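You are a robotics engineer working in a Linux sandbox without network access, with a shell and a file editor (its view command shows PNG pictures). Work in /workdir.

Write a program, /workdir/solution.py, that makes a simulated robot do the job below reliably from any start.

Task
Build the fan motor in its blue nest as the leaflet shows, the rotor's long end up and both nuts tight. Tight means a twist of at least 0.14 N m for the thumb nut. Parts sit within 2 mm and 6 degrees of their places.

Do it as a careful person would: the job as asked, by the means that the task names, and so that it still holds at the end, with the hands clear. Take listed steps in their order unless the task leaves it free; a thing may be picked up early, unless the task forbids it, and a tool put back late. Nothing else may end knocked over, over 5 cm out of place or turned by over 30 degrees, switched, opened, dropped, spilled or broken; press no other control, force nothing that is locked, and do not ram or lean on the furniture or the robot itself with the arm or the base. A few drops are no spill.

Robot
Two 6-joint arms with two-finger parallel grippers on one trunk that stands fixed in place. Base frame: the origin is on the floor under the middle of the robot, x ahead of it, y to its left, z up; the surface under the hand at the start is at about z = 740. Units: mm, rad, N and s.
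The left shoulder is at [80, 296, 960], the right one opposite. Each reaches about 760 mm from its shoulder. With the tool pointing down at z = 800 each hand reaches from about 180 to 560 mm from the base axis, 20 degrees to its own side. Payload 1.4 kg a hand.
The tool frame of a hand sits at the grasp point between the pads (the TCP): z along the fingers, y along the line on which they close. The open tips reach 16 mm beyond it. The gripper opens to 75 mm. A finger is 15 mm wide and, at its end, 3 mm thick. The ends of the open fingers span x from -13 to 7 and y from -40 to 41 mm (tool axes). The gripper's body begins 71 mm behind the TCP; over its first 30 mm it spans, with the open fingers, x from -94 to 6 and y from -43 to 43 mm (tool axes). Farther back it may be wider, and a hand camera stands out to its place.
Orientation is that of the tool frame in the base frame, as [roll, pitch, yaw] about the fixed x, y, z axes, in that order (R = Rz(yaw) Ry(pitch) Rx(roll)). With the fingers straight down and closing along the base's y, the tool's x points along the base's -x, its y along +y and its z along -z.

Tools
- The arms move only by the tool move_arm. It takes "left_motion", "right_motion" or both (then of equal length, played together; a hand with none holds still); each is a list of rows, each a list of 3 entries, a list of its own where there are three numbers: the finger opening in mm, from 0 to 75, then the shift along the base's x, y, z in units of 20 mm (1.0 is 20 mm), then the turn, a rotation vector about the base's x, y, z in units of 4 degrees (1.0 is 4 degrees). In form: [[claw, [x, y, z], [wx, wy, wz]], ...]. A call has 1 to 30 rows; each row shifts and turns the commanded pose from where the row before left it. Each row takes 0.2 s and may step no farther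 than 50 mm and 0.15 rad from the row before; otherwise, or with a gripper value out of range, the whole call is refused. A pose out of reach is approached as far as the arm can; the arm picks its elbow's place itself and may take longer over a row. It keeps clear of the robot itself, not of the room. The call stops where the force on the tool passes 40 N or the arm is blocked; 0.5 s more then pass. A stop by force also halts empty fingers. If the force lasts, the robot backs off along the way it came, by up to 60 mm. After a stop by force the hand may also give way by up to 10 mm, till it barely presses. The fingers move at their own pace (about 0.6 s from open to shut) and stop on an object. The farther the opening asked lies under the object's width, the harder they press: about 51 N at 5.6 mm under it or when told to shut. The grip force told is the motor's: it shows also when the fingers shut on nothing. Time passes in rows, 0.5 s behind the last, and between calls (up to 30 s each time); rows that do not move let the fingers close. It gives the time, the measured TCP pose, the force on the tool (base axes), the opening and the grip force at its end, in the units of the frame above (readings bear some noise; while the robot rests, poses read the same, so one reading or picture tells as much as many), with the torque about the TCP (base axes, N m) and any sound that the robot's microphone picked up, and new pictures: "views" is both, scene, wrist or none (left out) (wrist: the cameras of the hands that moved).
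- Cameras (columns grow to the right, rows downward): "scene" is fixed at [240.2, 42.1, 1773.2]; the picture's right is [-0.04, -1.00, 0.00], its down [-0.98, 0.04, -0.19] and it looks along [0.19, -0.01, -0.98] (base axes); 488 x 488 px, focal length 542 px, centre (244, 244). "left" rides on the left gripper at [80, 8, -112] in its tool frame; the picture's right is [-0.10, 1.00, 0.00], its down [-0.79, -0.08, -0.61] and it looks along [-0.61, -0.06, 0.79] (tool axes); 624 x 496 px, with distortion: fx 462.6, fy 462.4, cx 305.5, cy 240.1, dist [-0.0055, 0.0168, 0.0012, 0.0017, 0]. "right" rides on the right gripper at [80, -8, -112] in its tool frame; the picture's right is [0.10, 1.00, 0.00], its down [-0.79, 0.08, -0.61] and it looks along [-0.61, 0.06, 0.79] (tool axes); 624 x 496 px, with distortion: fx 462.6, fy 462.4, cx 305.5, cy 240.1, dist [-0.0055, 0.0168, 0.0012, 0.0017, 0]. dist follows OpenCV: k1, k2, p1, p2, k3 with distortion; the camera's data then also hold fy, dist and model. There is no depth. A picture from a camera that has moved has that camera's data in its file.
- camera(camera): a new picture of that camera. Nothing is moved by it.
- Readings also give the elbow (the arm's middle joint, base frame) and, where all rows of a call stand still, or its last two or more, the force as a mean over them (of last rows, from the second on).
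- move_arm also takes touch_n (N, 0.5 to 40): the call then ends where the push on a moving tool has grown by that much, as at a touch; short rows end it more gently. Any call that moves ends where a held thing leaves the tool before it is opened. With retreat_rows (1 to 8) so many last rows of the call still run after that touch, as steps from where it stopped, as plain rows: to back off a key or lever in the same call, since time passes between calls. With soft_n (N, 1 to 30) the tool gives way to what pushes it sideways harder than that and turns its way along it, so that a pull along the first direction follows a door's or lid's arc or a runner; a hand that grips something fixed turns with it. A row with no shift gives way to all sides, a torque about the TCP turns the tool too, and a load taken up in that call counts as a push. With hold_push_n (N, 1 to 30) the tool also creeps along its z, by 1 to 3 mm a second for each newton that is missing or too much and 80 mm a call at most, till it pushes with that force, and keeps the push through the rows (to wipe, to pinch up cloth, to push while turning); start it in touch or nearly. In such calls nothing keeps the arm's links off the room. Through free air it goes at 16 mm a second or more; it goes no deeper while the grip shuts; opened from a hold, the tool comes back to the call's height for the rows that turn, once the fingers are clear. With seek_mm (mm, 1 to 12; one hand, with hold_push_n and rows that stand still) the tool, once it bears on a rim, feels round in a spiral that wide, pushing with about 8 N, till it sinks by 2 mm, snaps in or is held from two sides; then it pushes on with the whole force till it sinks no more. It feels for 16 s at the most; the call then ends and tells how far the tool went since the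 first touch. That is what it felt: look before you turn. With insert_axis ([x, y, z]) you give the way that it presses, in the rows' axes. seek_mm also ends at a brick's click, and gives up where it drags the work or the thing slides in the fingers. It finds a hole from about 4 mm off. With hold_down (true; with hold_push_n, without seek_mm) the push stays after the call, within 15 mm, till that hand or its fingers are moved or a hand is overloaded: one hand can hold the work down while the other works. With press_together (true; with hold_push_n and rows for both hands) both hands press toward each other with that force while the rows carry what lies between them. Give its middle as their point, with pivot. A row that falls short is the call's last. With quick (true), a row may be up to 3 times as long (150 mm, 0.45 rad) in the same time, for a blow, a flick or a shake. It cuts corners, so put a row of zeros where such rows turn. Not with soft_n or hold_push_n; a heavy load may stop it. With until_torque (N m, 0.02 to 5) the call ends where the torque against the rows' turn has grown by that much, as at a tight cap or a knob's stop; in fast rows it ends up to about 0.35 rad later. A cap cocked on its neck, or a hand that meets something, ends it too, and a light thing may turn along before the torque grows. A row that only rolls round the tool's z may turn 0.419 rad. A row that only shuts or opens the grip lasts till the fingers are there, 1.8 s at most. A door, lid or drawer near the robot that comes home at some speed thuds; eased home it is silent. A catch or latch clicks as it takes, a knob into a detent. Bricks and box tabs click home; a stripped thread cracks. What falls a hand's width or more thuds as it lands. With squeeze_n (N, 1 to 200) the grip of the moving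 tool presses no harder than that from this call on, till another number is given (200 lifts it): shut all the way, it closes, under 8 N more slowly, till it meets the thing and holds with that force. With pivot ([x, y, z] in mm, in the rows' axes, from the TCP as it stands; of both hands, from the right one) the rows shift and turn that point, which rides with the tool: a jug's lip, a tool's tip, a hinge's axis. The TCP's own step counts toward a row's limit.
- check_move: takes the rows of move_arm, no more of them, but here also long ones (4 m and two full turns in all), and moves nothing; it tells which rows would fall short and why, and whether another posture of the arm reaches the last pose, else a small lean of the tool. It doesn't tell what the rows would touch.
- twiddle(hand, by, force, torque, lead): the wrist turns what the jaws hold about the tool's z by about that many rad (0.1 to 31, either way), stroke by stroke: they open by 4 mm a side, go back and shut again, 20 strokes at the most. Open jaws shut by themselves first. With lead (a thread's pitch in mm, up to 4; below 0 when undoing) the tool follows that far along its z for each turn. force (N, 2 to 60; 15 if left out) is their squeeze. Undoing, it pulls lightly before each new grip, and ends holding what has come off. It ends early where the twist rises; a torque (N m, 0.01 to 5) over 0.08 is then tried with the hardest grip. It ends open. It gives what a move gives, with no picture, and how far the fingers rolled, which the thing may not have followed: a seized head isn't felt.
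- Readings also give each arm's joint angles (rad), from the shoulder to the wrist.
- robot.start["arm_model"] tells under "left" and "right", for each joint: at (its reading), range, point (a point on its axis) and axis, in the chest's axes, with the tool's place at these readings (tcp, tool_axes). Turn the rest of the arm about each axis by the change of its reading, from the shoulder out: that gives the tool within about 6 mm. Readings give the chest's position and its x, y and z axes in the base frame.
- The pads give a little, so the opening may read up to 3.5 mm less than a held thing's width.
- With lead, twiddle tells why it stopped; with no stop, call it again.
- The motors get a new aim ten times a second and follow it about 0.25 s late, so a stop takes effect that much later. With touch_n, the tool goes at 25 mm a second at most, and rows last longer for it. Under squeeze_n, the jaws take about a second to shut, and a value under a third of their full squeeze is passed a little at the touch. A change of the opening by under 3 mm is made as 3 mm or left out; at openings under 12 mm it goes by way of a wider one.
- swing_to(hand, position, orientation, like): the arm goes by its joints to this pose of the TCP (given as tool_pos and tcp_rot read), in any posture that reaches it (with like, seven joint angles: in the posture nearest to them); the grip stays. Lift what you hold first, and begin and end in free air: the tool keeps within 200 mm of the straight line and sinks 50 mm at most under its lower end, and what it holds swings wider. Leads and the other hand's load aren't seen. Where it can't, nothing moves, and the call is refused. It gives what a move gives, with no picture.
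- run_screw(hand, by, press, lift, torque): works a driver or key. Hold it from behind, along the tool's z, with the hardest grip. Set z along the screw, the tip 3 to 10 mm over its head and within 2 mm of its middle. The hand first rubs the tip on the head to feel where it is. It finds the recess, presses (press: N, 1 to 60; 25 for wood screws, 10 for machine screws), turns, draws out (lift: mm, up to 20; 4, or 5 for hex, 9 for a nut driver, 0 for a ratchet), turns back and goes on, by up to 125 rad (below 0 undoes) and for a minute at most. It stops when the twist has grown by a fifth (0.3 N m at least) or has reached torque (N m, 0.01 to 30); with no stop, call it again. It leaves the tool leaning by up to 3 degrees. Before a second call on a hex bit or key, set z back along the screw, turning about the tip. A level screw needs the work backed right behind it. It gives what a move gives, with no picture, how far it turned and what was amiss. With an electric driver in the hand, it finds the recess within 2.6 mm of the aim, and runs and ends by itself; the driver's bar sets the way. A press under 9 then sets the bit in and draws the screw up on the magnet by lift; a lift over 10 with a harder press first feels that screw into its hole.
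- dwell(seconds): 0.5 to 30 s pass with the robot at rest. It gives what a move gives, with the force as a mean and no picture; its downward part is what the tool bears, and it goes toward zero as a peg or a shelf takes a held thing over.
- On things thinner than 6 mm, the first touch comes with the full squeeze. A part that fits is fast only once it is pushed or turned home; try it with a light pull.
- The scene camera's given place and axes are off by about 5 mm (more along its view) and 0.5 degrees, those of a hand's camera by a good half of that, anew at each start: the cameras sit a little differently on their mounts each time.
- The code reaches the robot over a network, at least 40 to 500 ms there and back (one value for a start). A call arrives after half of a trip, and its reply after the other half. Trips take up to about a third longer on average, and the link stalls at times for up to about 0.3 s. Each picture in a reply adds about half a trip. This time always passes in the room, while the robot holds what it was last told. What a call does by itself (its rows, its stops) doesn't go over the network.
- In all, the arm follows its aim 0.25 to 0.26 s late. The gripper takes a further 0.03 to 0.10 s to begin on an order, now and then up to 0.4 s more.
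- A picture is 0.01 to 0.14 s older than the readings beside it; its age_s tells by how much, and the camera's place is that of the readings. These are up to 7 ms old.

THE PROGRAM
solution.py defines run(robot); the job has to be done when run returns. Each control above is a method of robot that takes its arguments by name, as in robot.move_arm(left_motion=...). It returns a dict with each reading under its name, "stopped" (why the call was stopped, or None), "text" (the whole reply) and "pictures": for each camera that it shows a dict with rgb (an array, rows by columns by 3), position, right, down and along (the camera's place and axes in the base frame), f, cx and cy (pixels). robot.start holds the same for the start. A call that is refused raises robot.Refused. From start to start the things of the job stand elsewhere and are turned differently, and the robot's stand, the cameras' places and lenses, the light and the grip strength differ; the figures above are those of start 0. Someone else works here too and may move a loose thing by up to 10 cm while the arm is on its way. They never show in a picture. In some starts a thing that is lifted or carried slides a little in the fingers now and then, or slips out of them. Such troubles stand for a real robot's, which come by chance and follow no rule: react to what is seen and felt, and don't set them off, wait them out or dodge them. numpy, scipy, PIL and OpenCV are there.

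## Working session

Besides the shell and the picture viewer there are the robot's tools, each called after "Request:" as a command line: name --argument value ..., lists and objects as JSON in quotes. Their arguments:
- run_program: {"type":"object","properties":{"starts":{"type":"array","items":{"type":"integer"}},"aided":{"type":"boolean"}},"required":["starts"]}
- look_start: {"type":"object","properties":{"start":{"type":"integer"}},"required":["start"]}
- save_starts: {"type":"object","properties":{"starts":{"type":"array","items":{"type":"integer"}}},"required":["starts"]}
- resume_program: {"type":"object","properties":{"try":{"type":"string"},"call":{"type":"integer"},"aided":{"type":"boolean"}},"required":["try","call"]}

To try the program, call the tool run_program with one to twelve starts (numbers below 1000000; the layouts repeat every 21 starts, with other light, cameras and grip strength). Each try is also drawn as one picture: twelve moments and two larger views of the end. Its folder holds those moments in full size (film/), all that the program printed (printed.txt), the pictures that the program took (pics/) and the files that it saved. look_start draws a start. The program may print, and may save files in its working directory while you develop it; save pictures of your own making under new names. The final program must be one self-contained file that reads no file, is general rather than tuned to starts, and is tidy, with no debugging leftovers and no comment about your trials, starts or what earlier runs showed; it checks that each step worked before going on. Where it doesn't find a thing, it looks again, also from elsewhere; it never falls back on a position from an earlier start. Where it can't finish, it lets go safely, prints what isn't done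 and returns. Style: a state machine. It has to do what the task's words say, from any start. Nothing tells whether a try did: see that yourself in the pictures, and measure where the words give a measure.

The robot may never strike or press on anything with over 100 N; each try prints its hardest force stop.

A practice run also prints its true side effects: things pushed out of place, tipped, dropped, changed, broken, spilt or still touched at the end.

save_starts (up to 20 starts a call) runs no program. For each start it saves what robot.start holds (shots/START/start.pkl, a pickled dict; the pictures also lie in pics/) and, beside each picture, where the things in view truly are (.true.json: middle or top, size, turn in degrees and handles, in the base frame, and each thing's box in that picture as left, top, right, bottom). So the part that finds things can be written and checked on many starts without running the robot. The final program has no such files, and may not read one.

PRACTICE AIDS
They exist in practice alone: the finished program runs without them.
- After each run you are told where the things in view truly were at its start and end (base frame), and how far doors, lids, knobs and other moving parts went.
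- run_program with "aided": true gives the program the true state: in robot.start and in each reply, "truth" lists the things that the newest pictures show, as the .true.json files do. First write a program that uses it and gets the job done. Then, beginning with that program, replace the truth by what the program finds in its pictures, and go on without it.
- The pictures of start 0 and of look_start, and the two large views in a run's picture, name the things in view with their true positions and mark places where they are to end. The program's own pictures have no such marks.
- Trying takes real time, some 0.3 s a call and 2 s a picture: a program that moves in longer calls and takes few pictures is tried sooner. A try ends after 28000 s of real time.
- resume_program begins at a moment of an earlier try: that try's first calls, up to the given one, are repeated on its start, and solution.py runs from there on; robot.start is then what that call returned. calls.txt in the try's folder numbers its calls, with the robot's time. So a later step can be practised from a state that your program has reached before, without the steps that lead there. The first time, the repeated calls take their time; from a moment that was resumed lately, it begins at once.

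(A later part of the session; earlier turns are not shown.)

```bash
cd /workdir && cat src/g_site.py src/f_survey.py
```

```text
# ---------------------------------------------------------------------------------------------
# The workplace: what stands where, and which grasps and ways are free
# ---------------------------------------------------------------------------------------------

TILTS = np.arange(14, 51, 4) * DEG
MAT_REACH = 540.0  # the mat is taken to be free this far to either side of the nest
OVER_ALL = 115.0  # higher than any part
STACK_PLAY = uncertainty([1.0, 1.0, 0.2], [0.25, 0.25, 1.5])  # of the motor in its nest
NUT_CLAW = 30.0
RELAY_COST = 12.0


class Plan:
    """How a part is to be moved: the hand's tilt, its headings, and a spot if it goes to the bench."""

    def __init__(self, cost, hand, part, tilt, take, give, spot=None):
        self.cost = cost
        self.hand = hand
        self.part = part
        self.tilt = tilt
        self.take = take
        self.give = give
        self.spot = spot


def tilt_cost(tilt):
    return 0.5 * abs(tilt / DEG - 18) + 1.5 * max(0.0, tilt / DEG - 34)


def crowding(gap):
    return 1.2 * max(0.0, 4.5 - gap) ** 2 if gap > -4 else np.inf


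def pressing(top, heading, tilt):
    """The tool's pose at which the fingertips bear on either side of `top`."""
    axes = tool_axes(heading, tilt)
    return pose(top - axes @ [FINGER_FRONT - 1.5, 0, FINGER_END], axes)


class Site:
    """The nest, the stack that is built in it, and the chart of the bench round it."""

    def __init__(self, hands, nest):
        self.hands = hands
        self.nest = self.home = self.stack = nest
        self.built = REAR
        self.chart = None

    def bodies(self, stout=False):
        """The nest and the stack; `stout` allows for a stud or the shaft that is right before the lens."""
        rods = [Prism(solid.half[0] + 3, np.add(solid.z, 3), solid.centre)
                for solid in self.built.solids if stout and solid.half[0] < 4]
        return [(NEST, self.nest), (self.built, self.stack)] + [(Shape(rods), self.stack)] * stout

    def other(self, hand):
        return self.hands[hand is self.hands[0]]

    def seat(self, step, height):
        return self.stack @ pose([*step.centre, height])

    def hover(self, step):
        """The height from which a part comes straight down."""
        return max(solid.z[1] for solid in self.built.solids) + 16

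    # ----- looking

    def attend(self, hand):
        hand.attend(self.stack, STACK_PLAY)

    def observe(self, hand, cover=(), kept=0.94):
        """Corrects the hand's pose, that of the stack and that of the load from one picture."""
        view = hand.view()
        if hand.load:
            hand.load.check(view, self.bodies())
            cover = [*cover, (hand.load.kind.shape, hand.load.place)]
        hand.loosen(self.home, STACK_PLAY, kept)
        hand.track(view, NEST, self.nest, [*cover, (self.built, hand.subject)], 0.78)
        if not hand.track(view, self.built, None, [*cover, (NEST, self.nest)], 0.62):
            raise Trouble("the motor does not show as expected")
        self.stack = hand.subject
        return view

    # ----- room

    def clearance(self, points, but=None):
        gap = self.chart.clearance(points, but) - 4 if self.chart else np.inf
        near = points[np.linalg.norm(points - self.nest[:3, 3] - 50 * UP, axis=1) < 120]
        if len(near):
            gap = min(gap, *(shape.distance(apply(inverse(place), near)) for shape, place in self.bodies()))
        return gap

    def gaps(self, tool, claw, but=None):
        """How far the gripper keeps from things at large, and from the studs and the shaft."""
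        rods = self.built.rods()
        local = apply(inverse(tool) @ self.stack, rods[:, :3])
        return (self.clearance(apply(tool, gripper_points(claw)), but),
                min((solid.distance(local) - rods[:, 3]).min() for solid in gripper_shape(claw, 1, 0).solids))

    def strain(self, hand, target, bend=0.7):
        """The cost of a pose: the arm should be well bent, over the mat and away from the other arm."""
        joints = hand.reach(target, bend)
        if joints is None:
            return np.inf
        own, other = hand.spheres(joints), self.other(hand).spheres(self.other(hand).joints)
        apart = np.linalg.norm(own[:, None, :3] - other[:, :3], axis=2) - own[:, 3:] - other[:, 3]
        if apart.min() < 0 or np.abs(own[-len(HAND_BALLS):, 1] - self.nest[1, 3]).max() > MAT_REACH:
            return np.inf
        return 50 * max(0.0, 1.2 - joints[2]) ** 2

    def route(self, hand, target):
        """Readings for a way up, across and down to `target`, no higher than is needed."""
        points, end = gripper_points(hand.opening)[::3], hand.nearest(target)
        if hand.load:
            points = np.vstack([points, apply(hand.load.held, hand.load.kind.underside())])
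        for height in (40, 65, 90, 125, 150, 180):
            ends = [hand.nearest(shifted(place, UP * max(0, BENCH + height - apply(place, points)[:, 2].min())))
                    for place in (hand.place, target)]
            swept = np.vstack([apply(hand.model(joints)[0], points) for joints in np.linspace(*ends, 24)])
            lowest = swept[:, 2].min() - BENCH
            if lowest > OVER_ALL or hand.load and lowest > 25 and self.clearance(swept) > 13:
                break
        return [*ends, end]

    # ----- plans

    def best_heading(self, hand, kind, place, tilt, rise, crowd):
        """The cheapest heading at which to hold a part that is at `place`, as (cost, heading)."""
        foot = place[:3, 3]
        bearing, best = hand.bearing_of(foot)[0], (np.inf, None)
        if hand.reach(kind.grasp(foot, bearing, tilt)) is None:
            return best
        pitch = 90 * DEG if kind.square else 7.5 * DEG
        for swing in sorted(wrap(yaw_of(place) - bearing, pitch) + np.arange(-9, 10) * pitch, key=abs):
            cost, grasp = 0.15 * abs(swing) / DEG, kind.grasp(foot, bearing + swing, tilt)
            if cost >= best[0] or abs(swing) > 66 * DEG:
                break
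            cost += crowd(grasp)
            if cost < best[0]:
                cost += self.strain(hand, grasp)
            if cost < best[0] and self.strain(hand, shifted(grasp, rise * UP), 0.62) < np.inf:
                best = cost, bearing + swing
        return best

    def taking(self, hand, part, tilt):
        return self.best_heading(hand, part.kind, part.place, tilt, 30,
                                 lambda grasp: sum(map(crowding, self.gaps(grasp, part.kind.claw, part))))

    def giving(self, hand, step, tilt):
        kind = step.kind

        def crowd(grasp):
            gaps = [self.gaps(grasp, claw) for claw in (kind.width - 1, kind.release_claw())]
            if kind is not NUT:
                top = self.seat(step, step.seat + kind.face)[:3, 3]
                gaps.append((np.inf, self.gaps(pressing(top, heading_of(grasp), tilt), step.span)[1] + 1.5))
            return sum(map(crowding, np.min(gaps, axis=0)))

        return self.best_heading(hand, kind, self.seat(step, step.rest), tilt, self.hover(step) - step.rest, crowd)

    def plan(self, step, may_relay):
        """The cheapest way to bring a part to its seat; it may be better set down nearer first."""
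        ways = [(hand, tilt, tilt_cost(tilt), *self.giving(hand, step, tilt)) for hand in self.hands for tilt in TILTS]
        takes = {(hand, tilt, part): self.taking(hand, part, tilt)
                 for hand in self.hands for tilt in TILTS for part in self.chart.of_kind(step.kind)}
        plans = [Plan(base + giving + takes[hand, tilt, part][0], hand, part, tilt, takes[hand, tilt, part][1], give)
                 for hand, tilt, base, giving, give in ways for part in self.chart.of_kind(step.kind)]
        best = min(plans, key=lambda plan: plan.cost)
        finisher, _, base, giving, _ = min(ways, key=lambda way: way[2] + way[3])
        (hand, tilt, part), (taking, take) = min(takes.items(), key=lambda item: tilt_cost(item[0][1]) + item[1][0])
        relayed = tilt_cost(tilt) / 2 + taking + base + giving + RELAY_COST * (2 if step.kind is ROTOR else 1)
        if may_relay and relayed < best.cost:
            spot = self.free_spot(hand, finisher, part, tilt)
            if spot:
                return Plan(relayed, hand, part, tilt, take, *spot)
        return best if best.cost < np.inf else None

    def free_spot(self, hand, finisher, part, tilt):
        """A heading and a bare place on the mat where one hand can leave a part for the next."""
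        bare = cv2.distanceTransform(self.chart.bare.astype(np.uint8), cv2.DIST_L2, 3) * CELL
        spots = on_bench(list(itertools.product(range(50, 200, 10), range(10, GRID_SIZE[1], 10))))
        spots = spots[bare[tuple(cells_of(spots).T[::-1])] > part.kind.radius + 25]
        spots = sorted(spots, key=lambda spot: sum(abs(arm.bearing_of(spot)[1] - 440) for arm in (hand, finisher))
                       + 0.15 * np.linalg.norm(spot - part.foot))
        for spot in spots[:120]:
            heading = hand.bearing_of(spot)[0]
            grasp = part.kind.grasp(spot, heading, tilt)
            if (self.clearance(spot[None]) > part.kind.radius + 35
                    and min(self.gaps(grasp, part.kind.claw, part)) > 8 and self.strain(hand, grasp) < np.inf):
                return heading, spot
        return None

    def stroke(self, step):
        """The hand, its tilt and the headings, first to last, for turning a nut on its stud."""
        foot, best = self.seat(step, step.seat)[:3, 3], (np.inf, None)
        for hand, tilt in itertools.product(self.hands, TILTS):
            headings = hand.bearing_of(foot)[0] + np.arange(66, -67, -6) * DEG
            strains = {}
            for heading in headings:
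                grasp = NUT.grasp(foot, heading, tilt)
                roomy = min(*self.gaps(grasp, NUT.width), *self.gaps(grasp, NUT_CLAW)) > 3
                strains[heading] = self.strain(hand, grasp) if roomy else np.inf
            for is_free, run in itertools.groupby(headings, key=lambda heading: strains[heading] < np.inf):
                run = list(run)
                cost = tilt_cost(tilt) + 500 / len(run) + np.mean([strains[heading] for heading in run])
                if is_free and len(run) > 6 and cost < best[0]:
                    best = cost, (hand, tilt, run)
        return best[1]


# ---------------------------------------------------------------------------------------------
# Finding things on the bench by their colours
# ---------------------------------------------------------------------------------------------

CELL = 2.0
GRID_CORNER = np.array([200.0, -640.0])
GRID_SIZE = (310, 660)  # cells along x (columns) and y (rows)


def ramp(values, low, high):
    return np.clip((values - low) / (high - low), 0, 1).astype(np.float32)


def tints(view):
    """For each colour of note, how much each pixel has it; all are judged against the green mat."""
    logs = np.log(view.rgb + 10)
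    red, blue, light = logs[..., 0] - logs[..., 1], logs[..., 2] - logs[..., 1], logs.mean(2)
    green = (red < -0.25) & (blue < 0.1)
    if green.sum() < 200:
        raise Trouble("the mat is not in view")
    red, blue, light = (channel - np.median(channel[green]) for channel in (red, blue, light))
    warm = ramp(red, 0.2, 0.36)
    return {"mat": (1 - warm) * ramp(np.abs(blue), 0.34, 0.2),
            "blue": ramp(blue - 0.4 * red, 0.3, 0.42),
            "grey": warm * ramp(red, 0.85, 0.7) * ramp(blue, -0.1, 0.0) * ramp(light, -0.45, -0.2),
            "alloy": warm * ramp(red, 0.85, 0.7) * ramp(blue, 0.11, 0.16) * ramp(light, -0.45, -0.2),
            "brass": warm * ramp(red, 1.05, 0.9) * ramp(blue, 0.05, -0.1),
            "copper": ramp(red, 0.7, 0.9) * ramp(blue, 0.05, -0.15),
            "red": ramp(red, 0.58, 0.72) * ramp(blue, -0.15, 0.0),
            "dark": ramp(light, -0.25, -0.5)}


def from_above(view, image, height):
    """The image laid out on the grid, right for what lies `height` above the bench."""
    cells = np.array([[CELL, 0, GRID_CORNER[0]], [0, CELL, GRID_CORNER[1]], [0, 0, BENCH + height], [0, 0, 1]])
    lens = np.array([[view.focal[0], 0, view.centre[0]], [0, view.focal[1], view.centre[1]], [0, 0, 1]])
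    mapping = lens @ (inverse(view.camera) @ cells)[:3]
    flat = cv2.warpPerspective(image, mapping, GRID_SIZE, flags=cv2.INTER_LINEAR | cv2.WARP_INVERSE_MAP)
    columns, rows = np.meshgrid(*map(np.arange, GRID_SIZE), sparse=True)
    return flat * (mapping[2, 0] * columns + mapping[2, 1] * rows + mapping[2, 2] > 0)


def on_bench(cells):
    """The places of cells that are given as (column, row)."""
    cells = np.asarray(cells, float)
    return np.concatenate([GRID_CORNER + CELL * cells, np.full_like(cells[..., :1], BENCH)], -1)


def cells_of(points):
    return np.rint((points[:, :2] - GRID_CORNER) / CELL).astype(np.int32)


def blue_patch(view):
    """The rough pose of the nest, up to quarter turns, or None if it does not show whole."""
    blue = (from_above(view, tints(view)["blue"], 12) > 0.5).astype(np.uint8)
    blue = cv2.morphologyEx(cv2.morphologyEx(blue, cv2.MORPH_OPEN, np.ones((2, 2))), cv2.MORPH_CLOSE, np.ones((9, 9)))
    outlines = cv2.findContours(blue, cv2.RETR_EXTERNAL, cv2.CHAIN_APPROX_NONE)[0]
    if not outlines:
        return None
    middle, size, angle = cv2.minAreaRect(max(outlines, key=lambda line: cv2.contourArea(cv2.convexHull(line))))
    whole = 68 < min(size) * CELL and 95 < max(size) * CELL < 190
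    return upright(on_bench(middle), angle * DEG) if whole else None


def clear_of_robot(view, body, spheres):
    """1 for the pixels that show neither this gripper nor the other arm."""
    clear = np.ones(view.rgb.shape[:2], np.uint8)
    shape, place = body
    for solid in shape.solids:
        corners = view.project(apply(place, solid.corners))
        cv2.fillConvexPoly(clear, cv2.convexHull(np.clip(corners, -5000, 5000).astype(np.int32)), 0)
    for *centre, radius in spheres:
        depth = apply(inverse(view.camera), centre)[2]
        if depth > radius:
            cv2.circle(clear, tuple(map(int, view.project(centre))), int(view.focal[0] * radius / depth), 0, -1)
    return cv2.erode(clear, np.ones((9, 9))).astype(np.float32)


def ring_mean(image, inner, outer):
    steps = np.arange(-int(outer / CELL), int(outer / CELL) + 1) * CELL
    radius = np.hypot(*np.meshgrid(steps, steps))
    ring = ((radius >= inner) & (radius <= outer)).astype(np.float32)
    return cv2.filter2D(image, -1, ring / ring.sum(), borderType=cv2.BORDER_CONSTANT)


def likely_places(view, colours, clear, kind):
    """The places on the bench at which the picture has all the signs of a kind, the best first."""
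    seen = from_above(view, clear, kind.face)
    score, valid = 0, True
    for colour, inner, outer, share in kind.signs:
        shown = ring_mean(seen, inner, outer)
        mean = ring_mean(from_above(view, colours[colour] * clear, kind.face), inner, outer) / (shown + 1e-3)
        valid = valid & (mean > share) & (shown > (0.45 if colour == "mat" else 0.75))
        score = score + mean * (0.4 if colour == "mat" else 1)
    score, places = (score * valid).astype(np.float32), []
    while score.max() > 0 and len(places) < 5:
        cell = cv2.minMaxLoc(score)[3]
        places.append(on_bench(cell))
        cv2.circle(score, cell, int(1.5 * kind.radius / CELL), 0, -1)
    return places


class Part:
    """A part that stands on the bench; `merit` tells how well it was seen."""

    def __init__(self, kind, place, merit):
        self.kind = kind
        self.place = place
        self.merit = merit

    @property
    def foot(self):
        return self.place[:3, 3]


class Chart:
    """What a round of pictures showed of the bench: the parts, and where else the mat is not bare."""

    CLUTTER_HEIGHT = 28.0
    SPINDLES = Shape([Prism(13, (0, 112)), *(Prism(10, (0, 92), centre) for centre in STUDS)])

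    def __init__(self, nest, fixed, kinds):
        self.nest = nest
        self.fixed = fixed
        self.kinds = kinds
        self.parts = []
        self.sights = []
        self.bare = np.zeros(GRID_SIZE[::-1], bool)
        self.room = np.full(GRID_SIZE[::-1], 1000.0)

    def of_kind(self, kind):
        return [part for part in self.parts if part.kind is kind]

    def add(self, view, body, spheres):
        colours, clear = tints(view), clear_of_robot(view, body, spheres)
        seen = from_above(view, clear, 0) > 0.9
        self.bare |= seen & (from_above(view, colours["mat"], 0) > 0.5)
        self.sights.append((view.eye, seen))
        for kind in self.kinds:
            for foot in likely_places(view, colours, clear, kind):
                taken = [part.foot for part in self.parts if part.kind is not kind and part.kind.square]
                on_stack = hidden(foot[None] + kind.face * UP, view.eye, [(self.SPINDLES, self.nest)])[0]
                if not on_stack and all(np.linalg.norm(foot - other) > 40 for other in [self.nest[:3, 3], *taken]):
                    self.confirm(view, kind, foot, [body, *self.fixed])
        self.map_clutter()

    def confirm(self, view, kind, foot, others):
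        start = view.search(kind.shape, kind.turns(foot), 4, others)[0]
        start[2, 3] = BENCH
        fit = view.fit(kind.shape, start, uncertainty([4, 4, 0.1], [0.1, 0.1, 4 if kind.square else 0.1]), others)
        if not fit.good(0.68, 50):
            return
        part = Part(kind, fit.place, fit.agreement - np.linalg.norm(foot - view.eye) / 1000)
        rivals = [other for other in self.parts
                  if np.linalg.norm(other.foot - part.foot) < 0.7 * (kind.radius + other.kind.radius) + 4]
        if all(other.merit < part.merit for other in rivals):
            self.parts = [other for other in self.parts if other not in rivals] + [part]

    def map_clutter(self):
        """Finds what covers the mat without being a known thing, and each cell's distance from it."""
        posts = [(self.nest[:3, 3], 72, 18), (self.nest[:3, 3], 42, 103),
                 *((part.foot, part.kind.radius, part.kind.height) for part in self.parts)]
        ring = np.array([level(angle) for angle in np.arange(0, 2 * math.pi, 0.4)])
        clutter = np.zeros_like(self.bare)
        for eye, seen in self.sights:
            shown = seen.astype(np.uint8)
            for foot, radius, height in posts:
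                rim = foot + (radius + 7) * ring
                cast = eye + (rim + height * UP - eye) * (eye[2] - BENCH) / (eye[2] - BENCH - height)
                cv2.fillConvexPoly(shown, cv2.convexHull(cells_of(np.vstack([rim, cast]))), 0)
            clutter |= shown > 0
        clutter = cv2.morphologyEx((clutter & ~self.bare).astype(np.uint8), cv2.MORPH_OPEN, np.ones((4, 4)))
        self.room = cv2.distanceTransform(1 - clutter, cv2.DIST_L2, 3) * CELL

    def clearance(self, points, but=None):
        """How far the points keep from everything on the bench outside the nest."""
        columns, rows = np.clip(cells_of(points), 0, np.array(GRID_SIZE) - 1).T
        heights = points[:, 2] - BENCH
        gap = np.maximum(self.room[rows, columns], heights - self.CLUTTER_HEIGHT).min()
        for part in self.parts:
            if part is not but:
                gap = min(gap, part.kind.bounds.distance(points - part.foot))
        return gap
```

```bash
cd /workdir && cat src/b_shapes.py src/c_view.py
```

```text
# ---------------------------------------------------------------------------------------------
# The gripper, in its tool frame
# ---------------------------------------------------------------------------------------------

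FINGER_FRONT = 6.5  # x of the straight face on the camera's side
FINGER_END = 16.4  # z of the tips
FINGER_THICKNESS = [(16.4, 2.9), (-10.5, 7.8), (-47.0, 22.5), (-61.0, 24.0)]  # z, outer y
FINGER_BACK = [(16.4, -5.2, 0.0), (4.0, -16.6, 0.2), (-16.0, -34.6, 1.4), (-36.0, -53.2, 2.8),
               (-61.0, -90.0, 4.0)]  # z, x and inner y of the sloping edge
LENS = np.array([80.0, 0.0, -112.0])
HAND_BALLS = np.array([[-10, 0, -20, 62], [-43, 0, -86, 80], [-43, 0, -150, 60], [40, 0, -115, 36],
                       [88, 0, -122, 36]], float)  # x, y, z, radius


def finger_section(z):
    """(x of the sloping edge, inner y, outer y) of a finger at a place along it."""
    back, thickness = np.array(FINGER_BACK[::-1]), np.array(FINGER_THICKNESS[::-1])
    return (np.interp(z, back[:, 0], back[:, 1]), np.interp(z, back[:, 0], back[:, 2]),
            np.interp(z, thickness[:, 0], thickness[:, 1]))


@functools.lru_cache(maxsize=64)
def gripper_points(opening):
    """Points on the fingers and on the lower side of the gripper and its camera."""
    points = []
    for z in np.arange(FINGER_END, -61, -4.0):
        back, inner, outer = finger_section(z)
        for share in np.linspace(0, 1, 2 + int((FINGER_FRONT - back) / 7)):
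            x = FINGER_FRONT + share * (back - FINGER_FRONT)
            for y in np.linspace(inner, outer + share * (inner + 2.5 - outer), 2 if share else 2 + int(outer / 6)):
                points += [(x, opening / 2 + y, z), (x, -opening / 2 - y, z)]
    points += itertools.product(np.linspace(-40, 7, 4), np.linspace(-1, 1, 13) * (opening / 2 + 25), [-60])
    points += itertools.product(np.linspace(-94, 7, 9), np.linspace(-45, 45, 9), [-71])
    points += itertools.product((15, 30, 45, 60), (-12, 0, 12), [-100])
    points += [(88 + 19 * math.cos(angle), y, -122 + 19 * math.sin(angle))
               for angle in np.arange(-1, 3.5, 0.6) for y in (-24, -12, 0, 12, 24)]
    return np.array(points, float)


@functools.lru_cache(maxsize=64)
def gripper_shape(opening, side, margin=0.6):
    """`side` is +1 for the left hand and -1 for its mirror image, the right one."""
    shape = Shape()
    for way in (1, -1):
        def at(x, y, z):
            return [x, way * (opening / 2 + y), z]

        for levels in ((FINGER_END, -10.5), (-10.5, -36.0), (-36.0, -61.0)):
            corners = []
            for z in levels:
                back, inner, outer = finger_section(z)
                corners += [at(FINGER_FRONT, inner, z), at(FINGER_FRONT, outer, z),
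                            at(back, inner, z), at(back, inner + 2.5, z)]
            shape.solids.append(Hull(corners, margin))
        shape.line(at(FINGER_FRONT, 3.18, 15), at(FINGER_FRONT, 7.39, -8), [0, way, 0], pitch=1.5)
        shape.line(at(FINGER_FRONT, 8.79, -13), at(FINGER_FRONT, 19.98, -40), [0, way, 0], pitch=1.5)
        shape.line(at(FINGER_FRONT, 0.2, 16.6), at(FINGER_FRONT, 2.4, 16.6), [0, 0, 1], pitch=0.5)
        sloping = [at(*finger_section(z)[:2], z) for z in (14, 4, -16, -24 if way == side else -34)]
        for start, end in zip(sloping, sloping[1:]):
            shape.line(start, end, [0, -way, 0], pitch=2.0)
    rail = side * (opening / 2 + np.array([-38.0, 25.0]))
    shape.solids.append(Hull(list(itertools.product((-40, 7), rail, (-60, -72))), margin))
    shape.solids.append(Hull(list(itertools.product((-94, 7), (-45, 45), (-71, -101))), margin))
    return shape


# ---------------------------------------------------------------------------------------------
# The nest and the motor's parts, each with its origin in the middle of its foot
# ---------------------------------------------------------------------------------------------

BENCH = 740.0
CORNER = 23.25  # the posts, studs and corner holes lie at plus and minus this
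CORNERS = [(sx * CORNER, sy * CORNER) for sx in (1, -1) for sy in (1, -1)]
STUDS = [(CORNER, -CORNER), (-CORNER, CORNER)]
STUD_TOP = 78.5


def nest_shape():
    shape = Shape([Prism((43.1, 57.05), (0, 7.65), square=True),
                   Prism(41.5, (7.65, 17.1), bore=30.3, square=True, square_bore=True)])
    shape.outline((43.1, 57.05), 7.65)
    shape.outline((43.1, 57.05), 1.2, FROM_BLUE, (0.3, -1))
    shape.outline(41.5, 17.1)
    shape.outline(30.3, 17.1, outward=(-1, 0))
    return shape


def rear_shape():
    """The rear bracket; its origin is that of the nest in which it lies."""
    shape = Shape([Prism(29.0, (8, 14.0), square=True, bore=5.0), Prism(14.4, (14.0, 17.4), bore=11.7)])
    shape.circle(14.4, 17.4)
    shape.circle(11.7, 17.4, outward=(-1, 0))
    shape.circle(5.0, 14.1, DARKER, outward=(-1, 0))
    for centre in CORNERS:
        shape.solids.append(Prism(5.03, (14.0, 29.95), centre))
        shape.circle(5.03, 29.95, centre=centre)
        shape.flank(5.03, (18, 28), centre=centre)
    for centre in STUDS:
        shape.solids.append(Prism(2.5, (29.95, STUD_TOP - 0.8), centre))
        shape.flank(2.5, (68.3, 76.2), centre=centre, pitch=1)
        shape.circle(2.5, 66.6, centre=centre, outward=(0.3, -1), pitch=0.8)
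        shape.circle(1.65, STUD_TOP, centre=centre, outward=(1, 1), pitch=0.8)
    return shape


def bearing_shape():
    shape = Shape([Prism(10.6, (0, 6.4), bore=4.6)])
    shape.circle(11.1, 6.56, pitch=1.3)
    shape.circle(10.95, 0, outward=(0.3, -1), pitch=2.5)
    shape.flank(10.95, (1, 6))
    shape.circle(9.08, 7, FROM_RED, pitch=1.3)
    shape.circle(6.21, 7, TO_RED, pitch=1.3)
    shape.circle(3.96, 6.3, DARKER, outward=(-1, 0), pitch=1.3)
    return shape


def rounded_slab(half, z, bore=0.0):
    return [Prism((half, 23), z, square=True, bore=bore), Prism((23, half), z, square=True, bore=bore),
            *(Prism(half - CORNER, z, centre) for centre in CORNERS)]


def stator_shape():
    shape = Shape([*rounded_slab(28.3, (8.2, 27.7), 18.2), Prism(24.8, (0, 35.2), bore=19.6)])
    shape.outline(28.65, 27.9, corner=5.6)
    shape.outline(28.65, 8.05, outward=(0.3, -1), corner=5.6)
    for centre in CORNERS:
        shape.circle(2.87, 27.9, DARKER, centre, (-1, 0), pitch=1.5)
        shape.flank(5.5, (10, 26), centre=centre)
    shape.circle(25.25, 35.6, FROM_COPPER, pitch=2.5)
    shape.circle(19.3, 35.6, FROM_COPPER, outward=(-1, 0), pitch=2.5)
    shape.circle(24.95, 28.0, FROM_COPPER, outward=(0.3, -1), pitch=2.5)
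    shape.flank(24.95, (29, 35), FROM_COPPER)
    shape.circle(17.7, 27.9, DARKER, outward=(-1, 0), pitch=2.5)
    return shape


def rotor_shape():
    shape = Shape([Prism(17.1, (20.4, 39.6)), Prism(5.6, (11, 48.5)), Prism(3.5, (0, 92))])
    shape.circle(17.6, 39.9, DARKER)
    shape.circle(17.4, 36.8, DARKER, outward=(0.3, -1))
    shape.circle(17.4, 23.0, BRIGHTER, outward=(0.3, -1))
    shape.circle(17.4, 20.0, outward=(0.3, -1))
    shape.flank(17.4, (24, 36), BRIGHTER)
    shape.circle(6.0, 48.8)
    shape.flank(6.0, (42, 48))
    shape.flank(3.8, (51, 91))
    shape.flank(3.8, (1, 10))
    return shape


def bracket_shape():
    shape = Shape([*rounded_slab(28.7, (16.2, 19.8)), Prism(11.5, (19, 23.3), bore=5.3), Prism(14, (13, 17))])
    shape.outline(29.15, 20.0, corner=6.3)
    shape.outline(29.15, 16.05, outward=(0.3, -1), corner=6.3)
    for centre in CORNERS:
        shape.solids.append(Prism(5.2, (0, 16.2), centre))
        shape.circle(2.85, 20.0, DARKER, centre, (-1, 0), pitch=1.5)
        shape.flank(5.5, (1, 15), centre=centre)
        shape.circle(5.5, 0, centre=centre, outward=(0.3, -1))
    shape.circle(11.9, 23.55)
    shape.circle(11.9, 20.1, outward=(0.3, -1))
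    shape.circle(5.05, 23.55, DARKER, outward=(-1, 0))
    return shape


def nut_shape():
    shape = Shape([Prism(8.5, (4.0, 11.5), bore=3), Prism(5.2, (0, 4.0))])
    shape.circle(8.99, 12, FROM_BRASS, pitch=1.2)
    shape.circle(8.99, 3.85, FROM_BRASS, outward=(0.3, -1), pitch=1.2)
    shape.flank(8.85, (4.5, 11), FROM_BRASS, pitch=1)
    shape.circle(2.76, 11.87, DARKER, outward=(-1, 0), pitch=1)
    shape.circle(5.5, 0, FROM_BRASS, outward=(0.3, -1), pitch=1.2)
    return shape


NEST = nest_shape()
REAR = rear_shape()


class Kind:
    """A kind of part.

    Finding it: seen from above at the height `face`, each of its `signs` (colour, inner radius, outer
    radius, share) is a ring of which at least that share has the colour.
    Holding it: the fingers' lowest corners lie `hold` above its foot and `behind` short of its axis.
    """

    def __init__(self, name, shape, height, radius, face, signs, width, hold, behind, weight, square=False):
        self.name = name
        self.shape = shape
        self.height = height
        self.radius = radius
        self.face = face
        self.signs = signs
        self.width = width
        self.hold = hold
        self.behind = behind
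        self.weight = weight
        self.square = square
        self.claw = min(75.0, width + 20.0)
        self.bounds = Shape([Prism(radius, (0, face + 1)), Prism(width / 2, (0, height))])

    def grasp(self, foot, heading, tilt):
        axes = tool_axes(heading, tilt)
        corner = foot + self.hold * UP - self.behind * level(heading)
        return pose(corner - axes @ [FINGER_FRONT, 0, FINGER_END], axes)

    def release_claw(self):
        return min(75.0, self.width + (8 if self.height < 20 else 16))

    def turns(self, foot):
        return [upright(foot, yaw * DEG) for yaw in (range(0, 90, 6) if self.square else [0])]

    def underside(self):
        return np.array([[0, 0, 0], *(self.radius * level(angle) for angle in np.arange(0, 6, 0.5))])


BEARING = Kind("bearing", bearing_shape(), height=7, radius=11, face=7,
               signs=[("red", 5.5, 9.5, 0.25), ("mat", 16, 22, 0.55)],
               width=22, hold=2.5, behind=2, weight=0.1)
STATOR = Kind("stator", stator_shape(), height=36, radius=39, face=35,
              signs=[("copper", 19, 26, 0.3), ("dark", 0, 13, 0.3)],
              width=58, hold=11, behind=6, weight=3.0, square=True)
ROTOR = Kind("rotor", rotor_shape(), height=93, radius=17.5, face=40,
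             signs=[("grey", 6, 16, 0.6), ("dark", 17, 26, 0.03), ("mat", 22, 30, 0.3)],
             width=8, hold=58, behind=4, weight=1.7)
BRACKET = Kind("front bracket", bracket_shape(), height=24, radius=39, face=20,
               signs=[("alloy", 13, 27, 0.6), ("dark", 0, 5, 0.15), ("mat", 44, 52, 0.35)],
               width=58, hold=8, behind=5, weight=0.5, square=True)
NUT = Kind("thumb nut", nut_shape(), height=12, radius=9, face=12,
           signs=[("brass", 3.5, 8.5, 0.55), ("mat", 15, 21, 0.5)],
           width=18, hold=4.5, behind=2, weight=0.2)
KINDS = (STATOR, BRACKET, ROTOR, BEARING, NUT)


class Step:
    """One step of the leaflet. Heights are those of the part's foot over the nest's.

    The part has to be in line at each of its `gates`, and has passed one when it is `through` below it.
    From the last gate on it may need a push of up to `force`. The fingers take it down to `rest`, and it
    ends at `seat`. Fingertips `span` apart can press on its face.
    """

    def __init__(self, name, kind, gates, seat, force, span=0.0, rest=None, through=2.2, centre=(0.0, 0.0)):
        self.name = name
        self.kind = kind
        self.gates = gates
        self.seat = seat
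        self.force = force
        self.span = span
        self.rest = seat if rest is None else rest
        self.through = through
        self.centre = centre


STEPS = (Step("lower bearing", BEARING, [17.6], seat=14.0, force=0, span=12, rest=16.9),
         Step("stator", STATOR, [70.5], seat=22.0, force=8, span=42),
         Step("rotor", ROTOR, [37.6, 30.0, 21.0], seat=10.0, force=30, span=18, through=3.5),
         Step("upper bearing", BEARING, [102.5], seat=58.7, force=32, span=12, through=4.0),
         Step("front bracket", BRACKET, [87.0, 78.5], seat=50.2, force=12, span=30),
         Step("first nut", NUT, [78.3], seat=70.0, force=3, rest=74.6, centre=STUDS[0]),
         Step("second nut", NUT, [78.3], seat=70.0, force=3, rest=74.6, centre=STUDS[1]))


# ---------------------------------------------------------------------------------------------
# Pictures, and fitting shapes to them
# ---------------------------------------------------------------------------------------------

# How far (pixels) a fit looks for edges, round by round.
NARROW = (4, 3, 2, 1.5, 1, 0.8, 0.8)
WIDE = (8, 6, 6, 4, 4, 3, 2, 1.5, 1, 0.8, 0.8)


class Fit:
    """A pose found in a picture, with its information matrix and the share of edges that agree."""

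    def __init__(self, place, information, agreement, count):
        self.place = place
        self.information = information
        self.agreement = agreement
        self.count = count

    def good(self, agreement=0.55, count=25):
        return self.agreement >= agreement and self.count >= count


class View:
    """An undistorted picture and the pose of its camera (x right, y down, z along)."""

    def __init__(self, picture):
        self.focal = np.array([picture["f"], picture.get("fy", picture["f"])], float)
        self.centre = np.array([picture["cx"], picture["cy"]], float)
        rgb = np.ascontiguousarray(picture["rgb"]).astype(np.float32)
        self.size = np.array(rgb.shape[1::-1])
        if picture.get("dist") is not None:
            matrix = np.diag([*self.focal, 1.0])
            matrix[:2, 2] = self.centre
            maps = cv2.initUndistortRectifyMap(matrix, np.array(picture["dist"], float), None, matrix,
                                               tuple(map(int, self.size)), cv2.CV_32FC1)
            rgb = cv2.remap(rgb, *maps, cv2.INTER_CUBIC, borderMode=cv2.BORDER_REPLICATE)
        self.rgb = np.clip(rgb, 0, 255)
        smooth = cv2.GaussianBlur(self.rgb, (0, 0), 0.7)
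        self.slope = [cv2.Scharr(smooth, cv2.CV_32F, *axis) / 32 for axis in ((1, 0), (0, 1))]
        self.level = cv2.GaussianBlur(self.rgb.mean(2), (0, 0), 4) + 25
        axes = np.array([picture["right"], picture["down"], picture["along"]], float).T
        self.camera = pose(picture["position"], Rotation.from_matrix(axes).as_matrix())

    @property
    def eye(self):
        return self.camera[:3, 3]

    def project(self, points):
        local = apply(inverse(self.camera), points)
        return local[..., :2] / np.maximum(local[..., 2:], 1) * self.focal + self.centre

    def inside(self, pixels, border=3):
        return ((pixels > border) & (pixels < self.size - 1 - border)).all(-1)

    def rays(self, pixels):
        flat = (np.asarray(pixels, float) - self.centre) / self.focal
        return np.concatenate([flat, np.ones_like(flat[..., :1])], -1) @ self.camera[:3, :3].T

    def on_level(self, pixels, z):
        ray = self.rays(pixels)
        return self.eye + ray * (z - self.eye[2]) / np.minimum(ray[..., 2:], -1e-3)

    def read(self, image, pixels):
        pixels = np.asarray(pixels, np.float32)
        return cv2.remap(image, pixels[..., 0], pixels[..., 1], cv2.INTER_LINEAR)

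    def edges(self, shape, place, others=()):
        """The visible edge samples: places in the shape's frame, normals in the picture, colours."""
        rows = shape.edges(apply(inverse(place), self.eye))
        rows = rows[self.inside(self.project(apply(place, rows[:, :3])))]
        rows = rows[~hidden(apply(place, rows[:, :3] + 0.15 * rows[:, 6:9]), self.eye, [(shape, place), *others])]
        pixels = self.project(apply(place, rows[:, :3]))
        along = self.project(apply(place, rows[:, :3] + 0.1 * rows[:, 3:6])) - pixels
        out = self.project(apply(place, rows[:, :3] + 0.1 * rows[:, 6:9])) - pixels
        normals = unit(along[:, ::-1] * [1, -1])
        return rows[:, :3], normals * np.sign((normals * out).sum(1, keepdims=True) + 1e-12), rows[:, 9:]

    def strength(self, pixels, normals, colours):
        """How well an edge of the given kind shows at each pixel (samples by candidates), 0 to 1."""
        slope = sum(self.read(self.slope[k], pixels) * normals[:, k, None, None] for k in (0, 1))
        signed = np.maximum((slope * colours[:, None]).sum(2), 0)
        free = ~colours.any(1, keepdims=True)
        contrast = np.where(free, np.linalg.norm(slope, axis=2), signed) / (self.read(self.level, pixels) + 1e-3)
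        return contrast ** 2 / (contrast ** 2 + 0.035 ** 2), contrast

    def best_shift(self, shape, place, reach, others=(), pitch=2.0):
        """The shift in the picture at which the shape's edges show best, and their mean strength."""
        local, normals, colours = self.edges(shape, place, others)
        if len(local) < 10:
            return np.zeros(2), 0.0
        keep = slice(None, None, max(1, len(local) // 120))
        steps = np.arange(-reach, reach + 0.1, pitch)
        shifts = np.stack(np.meshgrid(steps, steps), -1).reshape(-1, 2)
        pixels = self.project(apply(place, local[keep]))[:, None] + shifts
        score = self.strength(pixels, normals[keep], colours[keep])[0].mean(0)
        return shifts[score.argmax()], float(score.max())

    def locate(self, shape, place, reach, others=()):
        """The pose shifted across the line of sight to where the shape shows best, and how well."""
        middle = apply(place, shape.samples[:, :3].mean(0))
        shift, score = self.best_shift(shape, place, reach, others, max(1.0, reach / 22))
        before, after = unit(self.rays(self.project(middle) + [[0, 0], shift]))
        return shifted(place, (after - before) * np.linalg.norm(middle - self.eye)), score

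    def search(self, shape, places, reach, others=()):
        """The best of several guessed poses, each shifted to where the shape shows best."""
        return max((self.locate(shape, place, reach, others) for place in places), key=lambda found: found[1])

    def match(self, pixels, normals, colours, spread):
        """For each sample, the offset along its normal to the likeliest edge, and a weight."""
        steps = np.arange(-2.5 * spread - 1.5, 2.5 * spread + 1.6, 0.5)
        strength, contrast = self.strength(pixels[:, None] + normals[:, None] * steps[:, None], normals, colours)
        before, middle, after = contrast[:, :-2], contrast[:, 1:-1], contrast[:, 2:]
        peak = (middle >= before) & (middle > after)
        offsets = steps[1:-1] + 0.25 * (before - after) / np.minimum(before - 2 * middle + after, -1e-9) * peak
        weights = peak * strength[:, 1:-1] * np.exp(-0.5 * (offsets / spread) ** 2)
        best = (np.arange(len(pixels)), weights.argmax(1))
        return offsets[best], weights[best]

    def fit(self, shape, prior, covariance, others=(), start=None, spreads=NARROW):
        """Refines the shape's pose on its edges; `covariance` is that of a nudge of `prior`."""
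        place = prior if start is None else start
        stiffness = np.linalg.inv(covariance)
        sampled = None
        for spread in spreads:
            if sampled is None or separation(place, sampled) > 1:
                sampled = place
                local, normals, colours = self.edges(shape, place, others)
            if len(local) < 8:
                return Fit(prior, np.zeros((6, 6)), 0.0, 0)
            points = apply(place, local)
            pixels = self.project(points)
            offsets, weights = self.match(pixels, normals, colours, spread)
            pull = np.stack([((self.project(points + 0.01 * axis) - pixels) * normals).sum(1) / 0.01
                             for axis in np.eye(3)], 1)
            jacobian = np.hstack([pull, np.cross(points - place[:3, 3], pull)])
            scale = weights / (0.5 + 0.5 * spread) ** 2 / 2
            information = jacobian.T @ (jacobian * scale[:, None])
            step = np.linalg.solve(information + stiffness,
                                   jacobian.T @ (scale * offsets) + stiffness @ difference(prior, place))
            place = nudged(place, step)
        return Fit(place, information, float((weights > 0.25).mean()), len(local))


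def uncertainty(shift, angle):
    """A covariance from spreads of the shift (mm) and of the turn (degrees), each one or three."""
    return np.diag(np.r_[np.ones(3) * shift, np.ones(3) * angle * DEG] ** 2)
```

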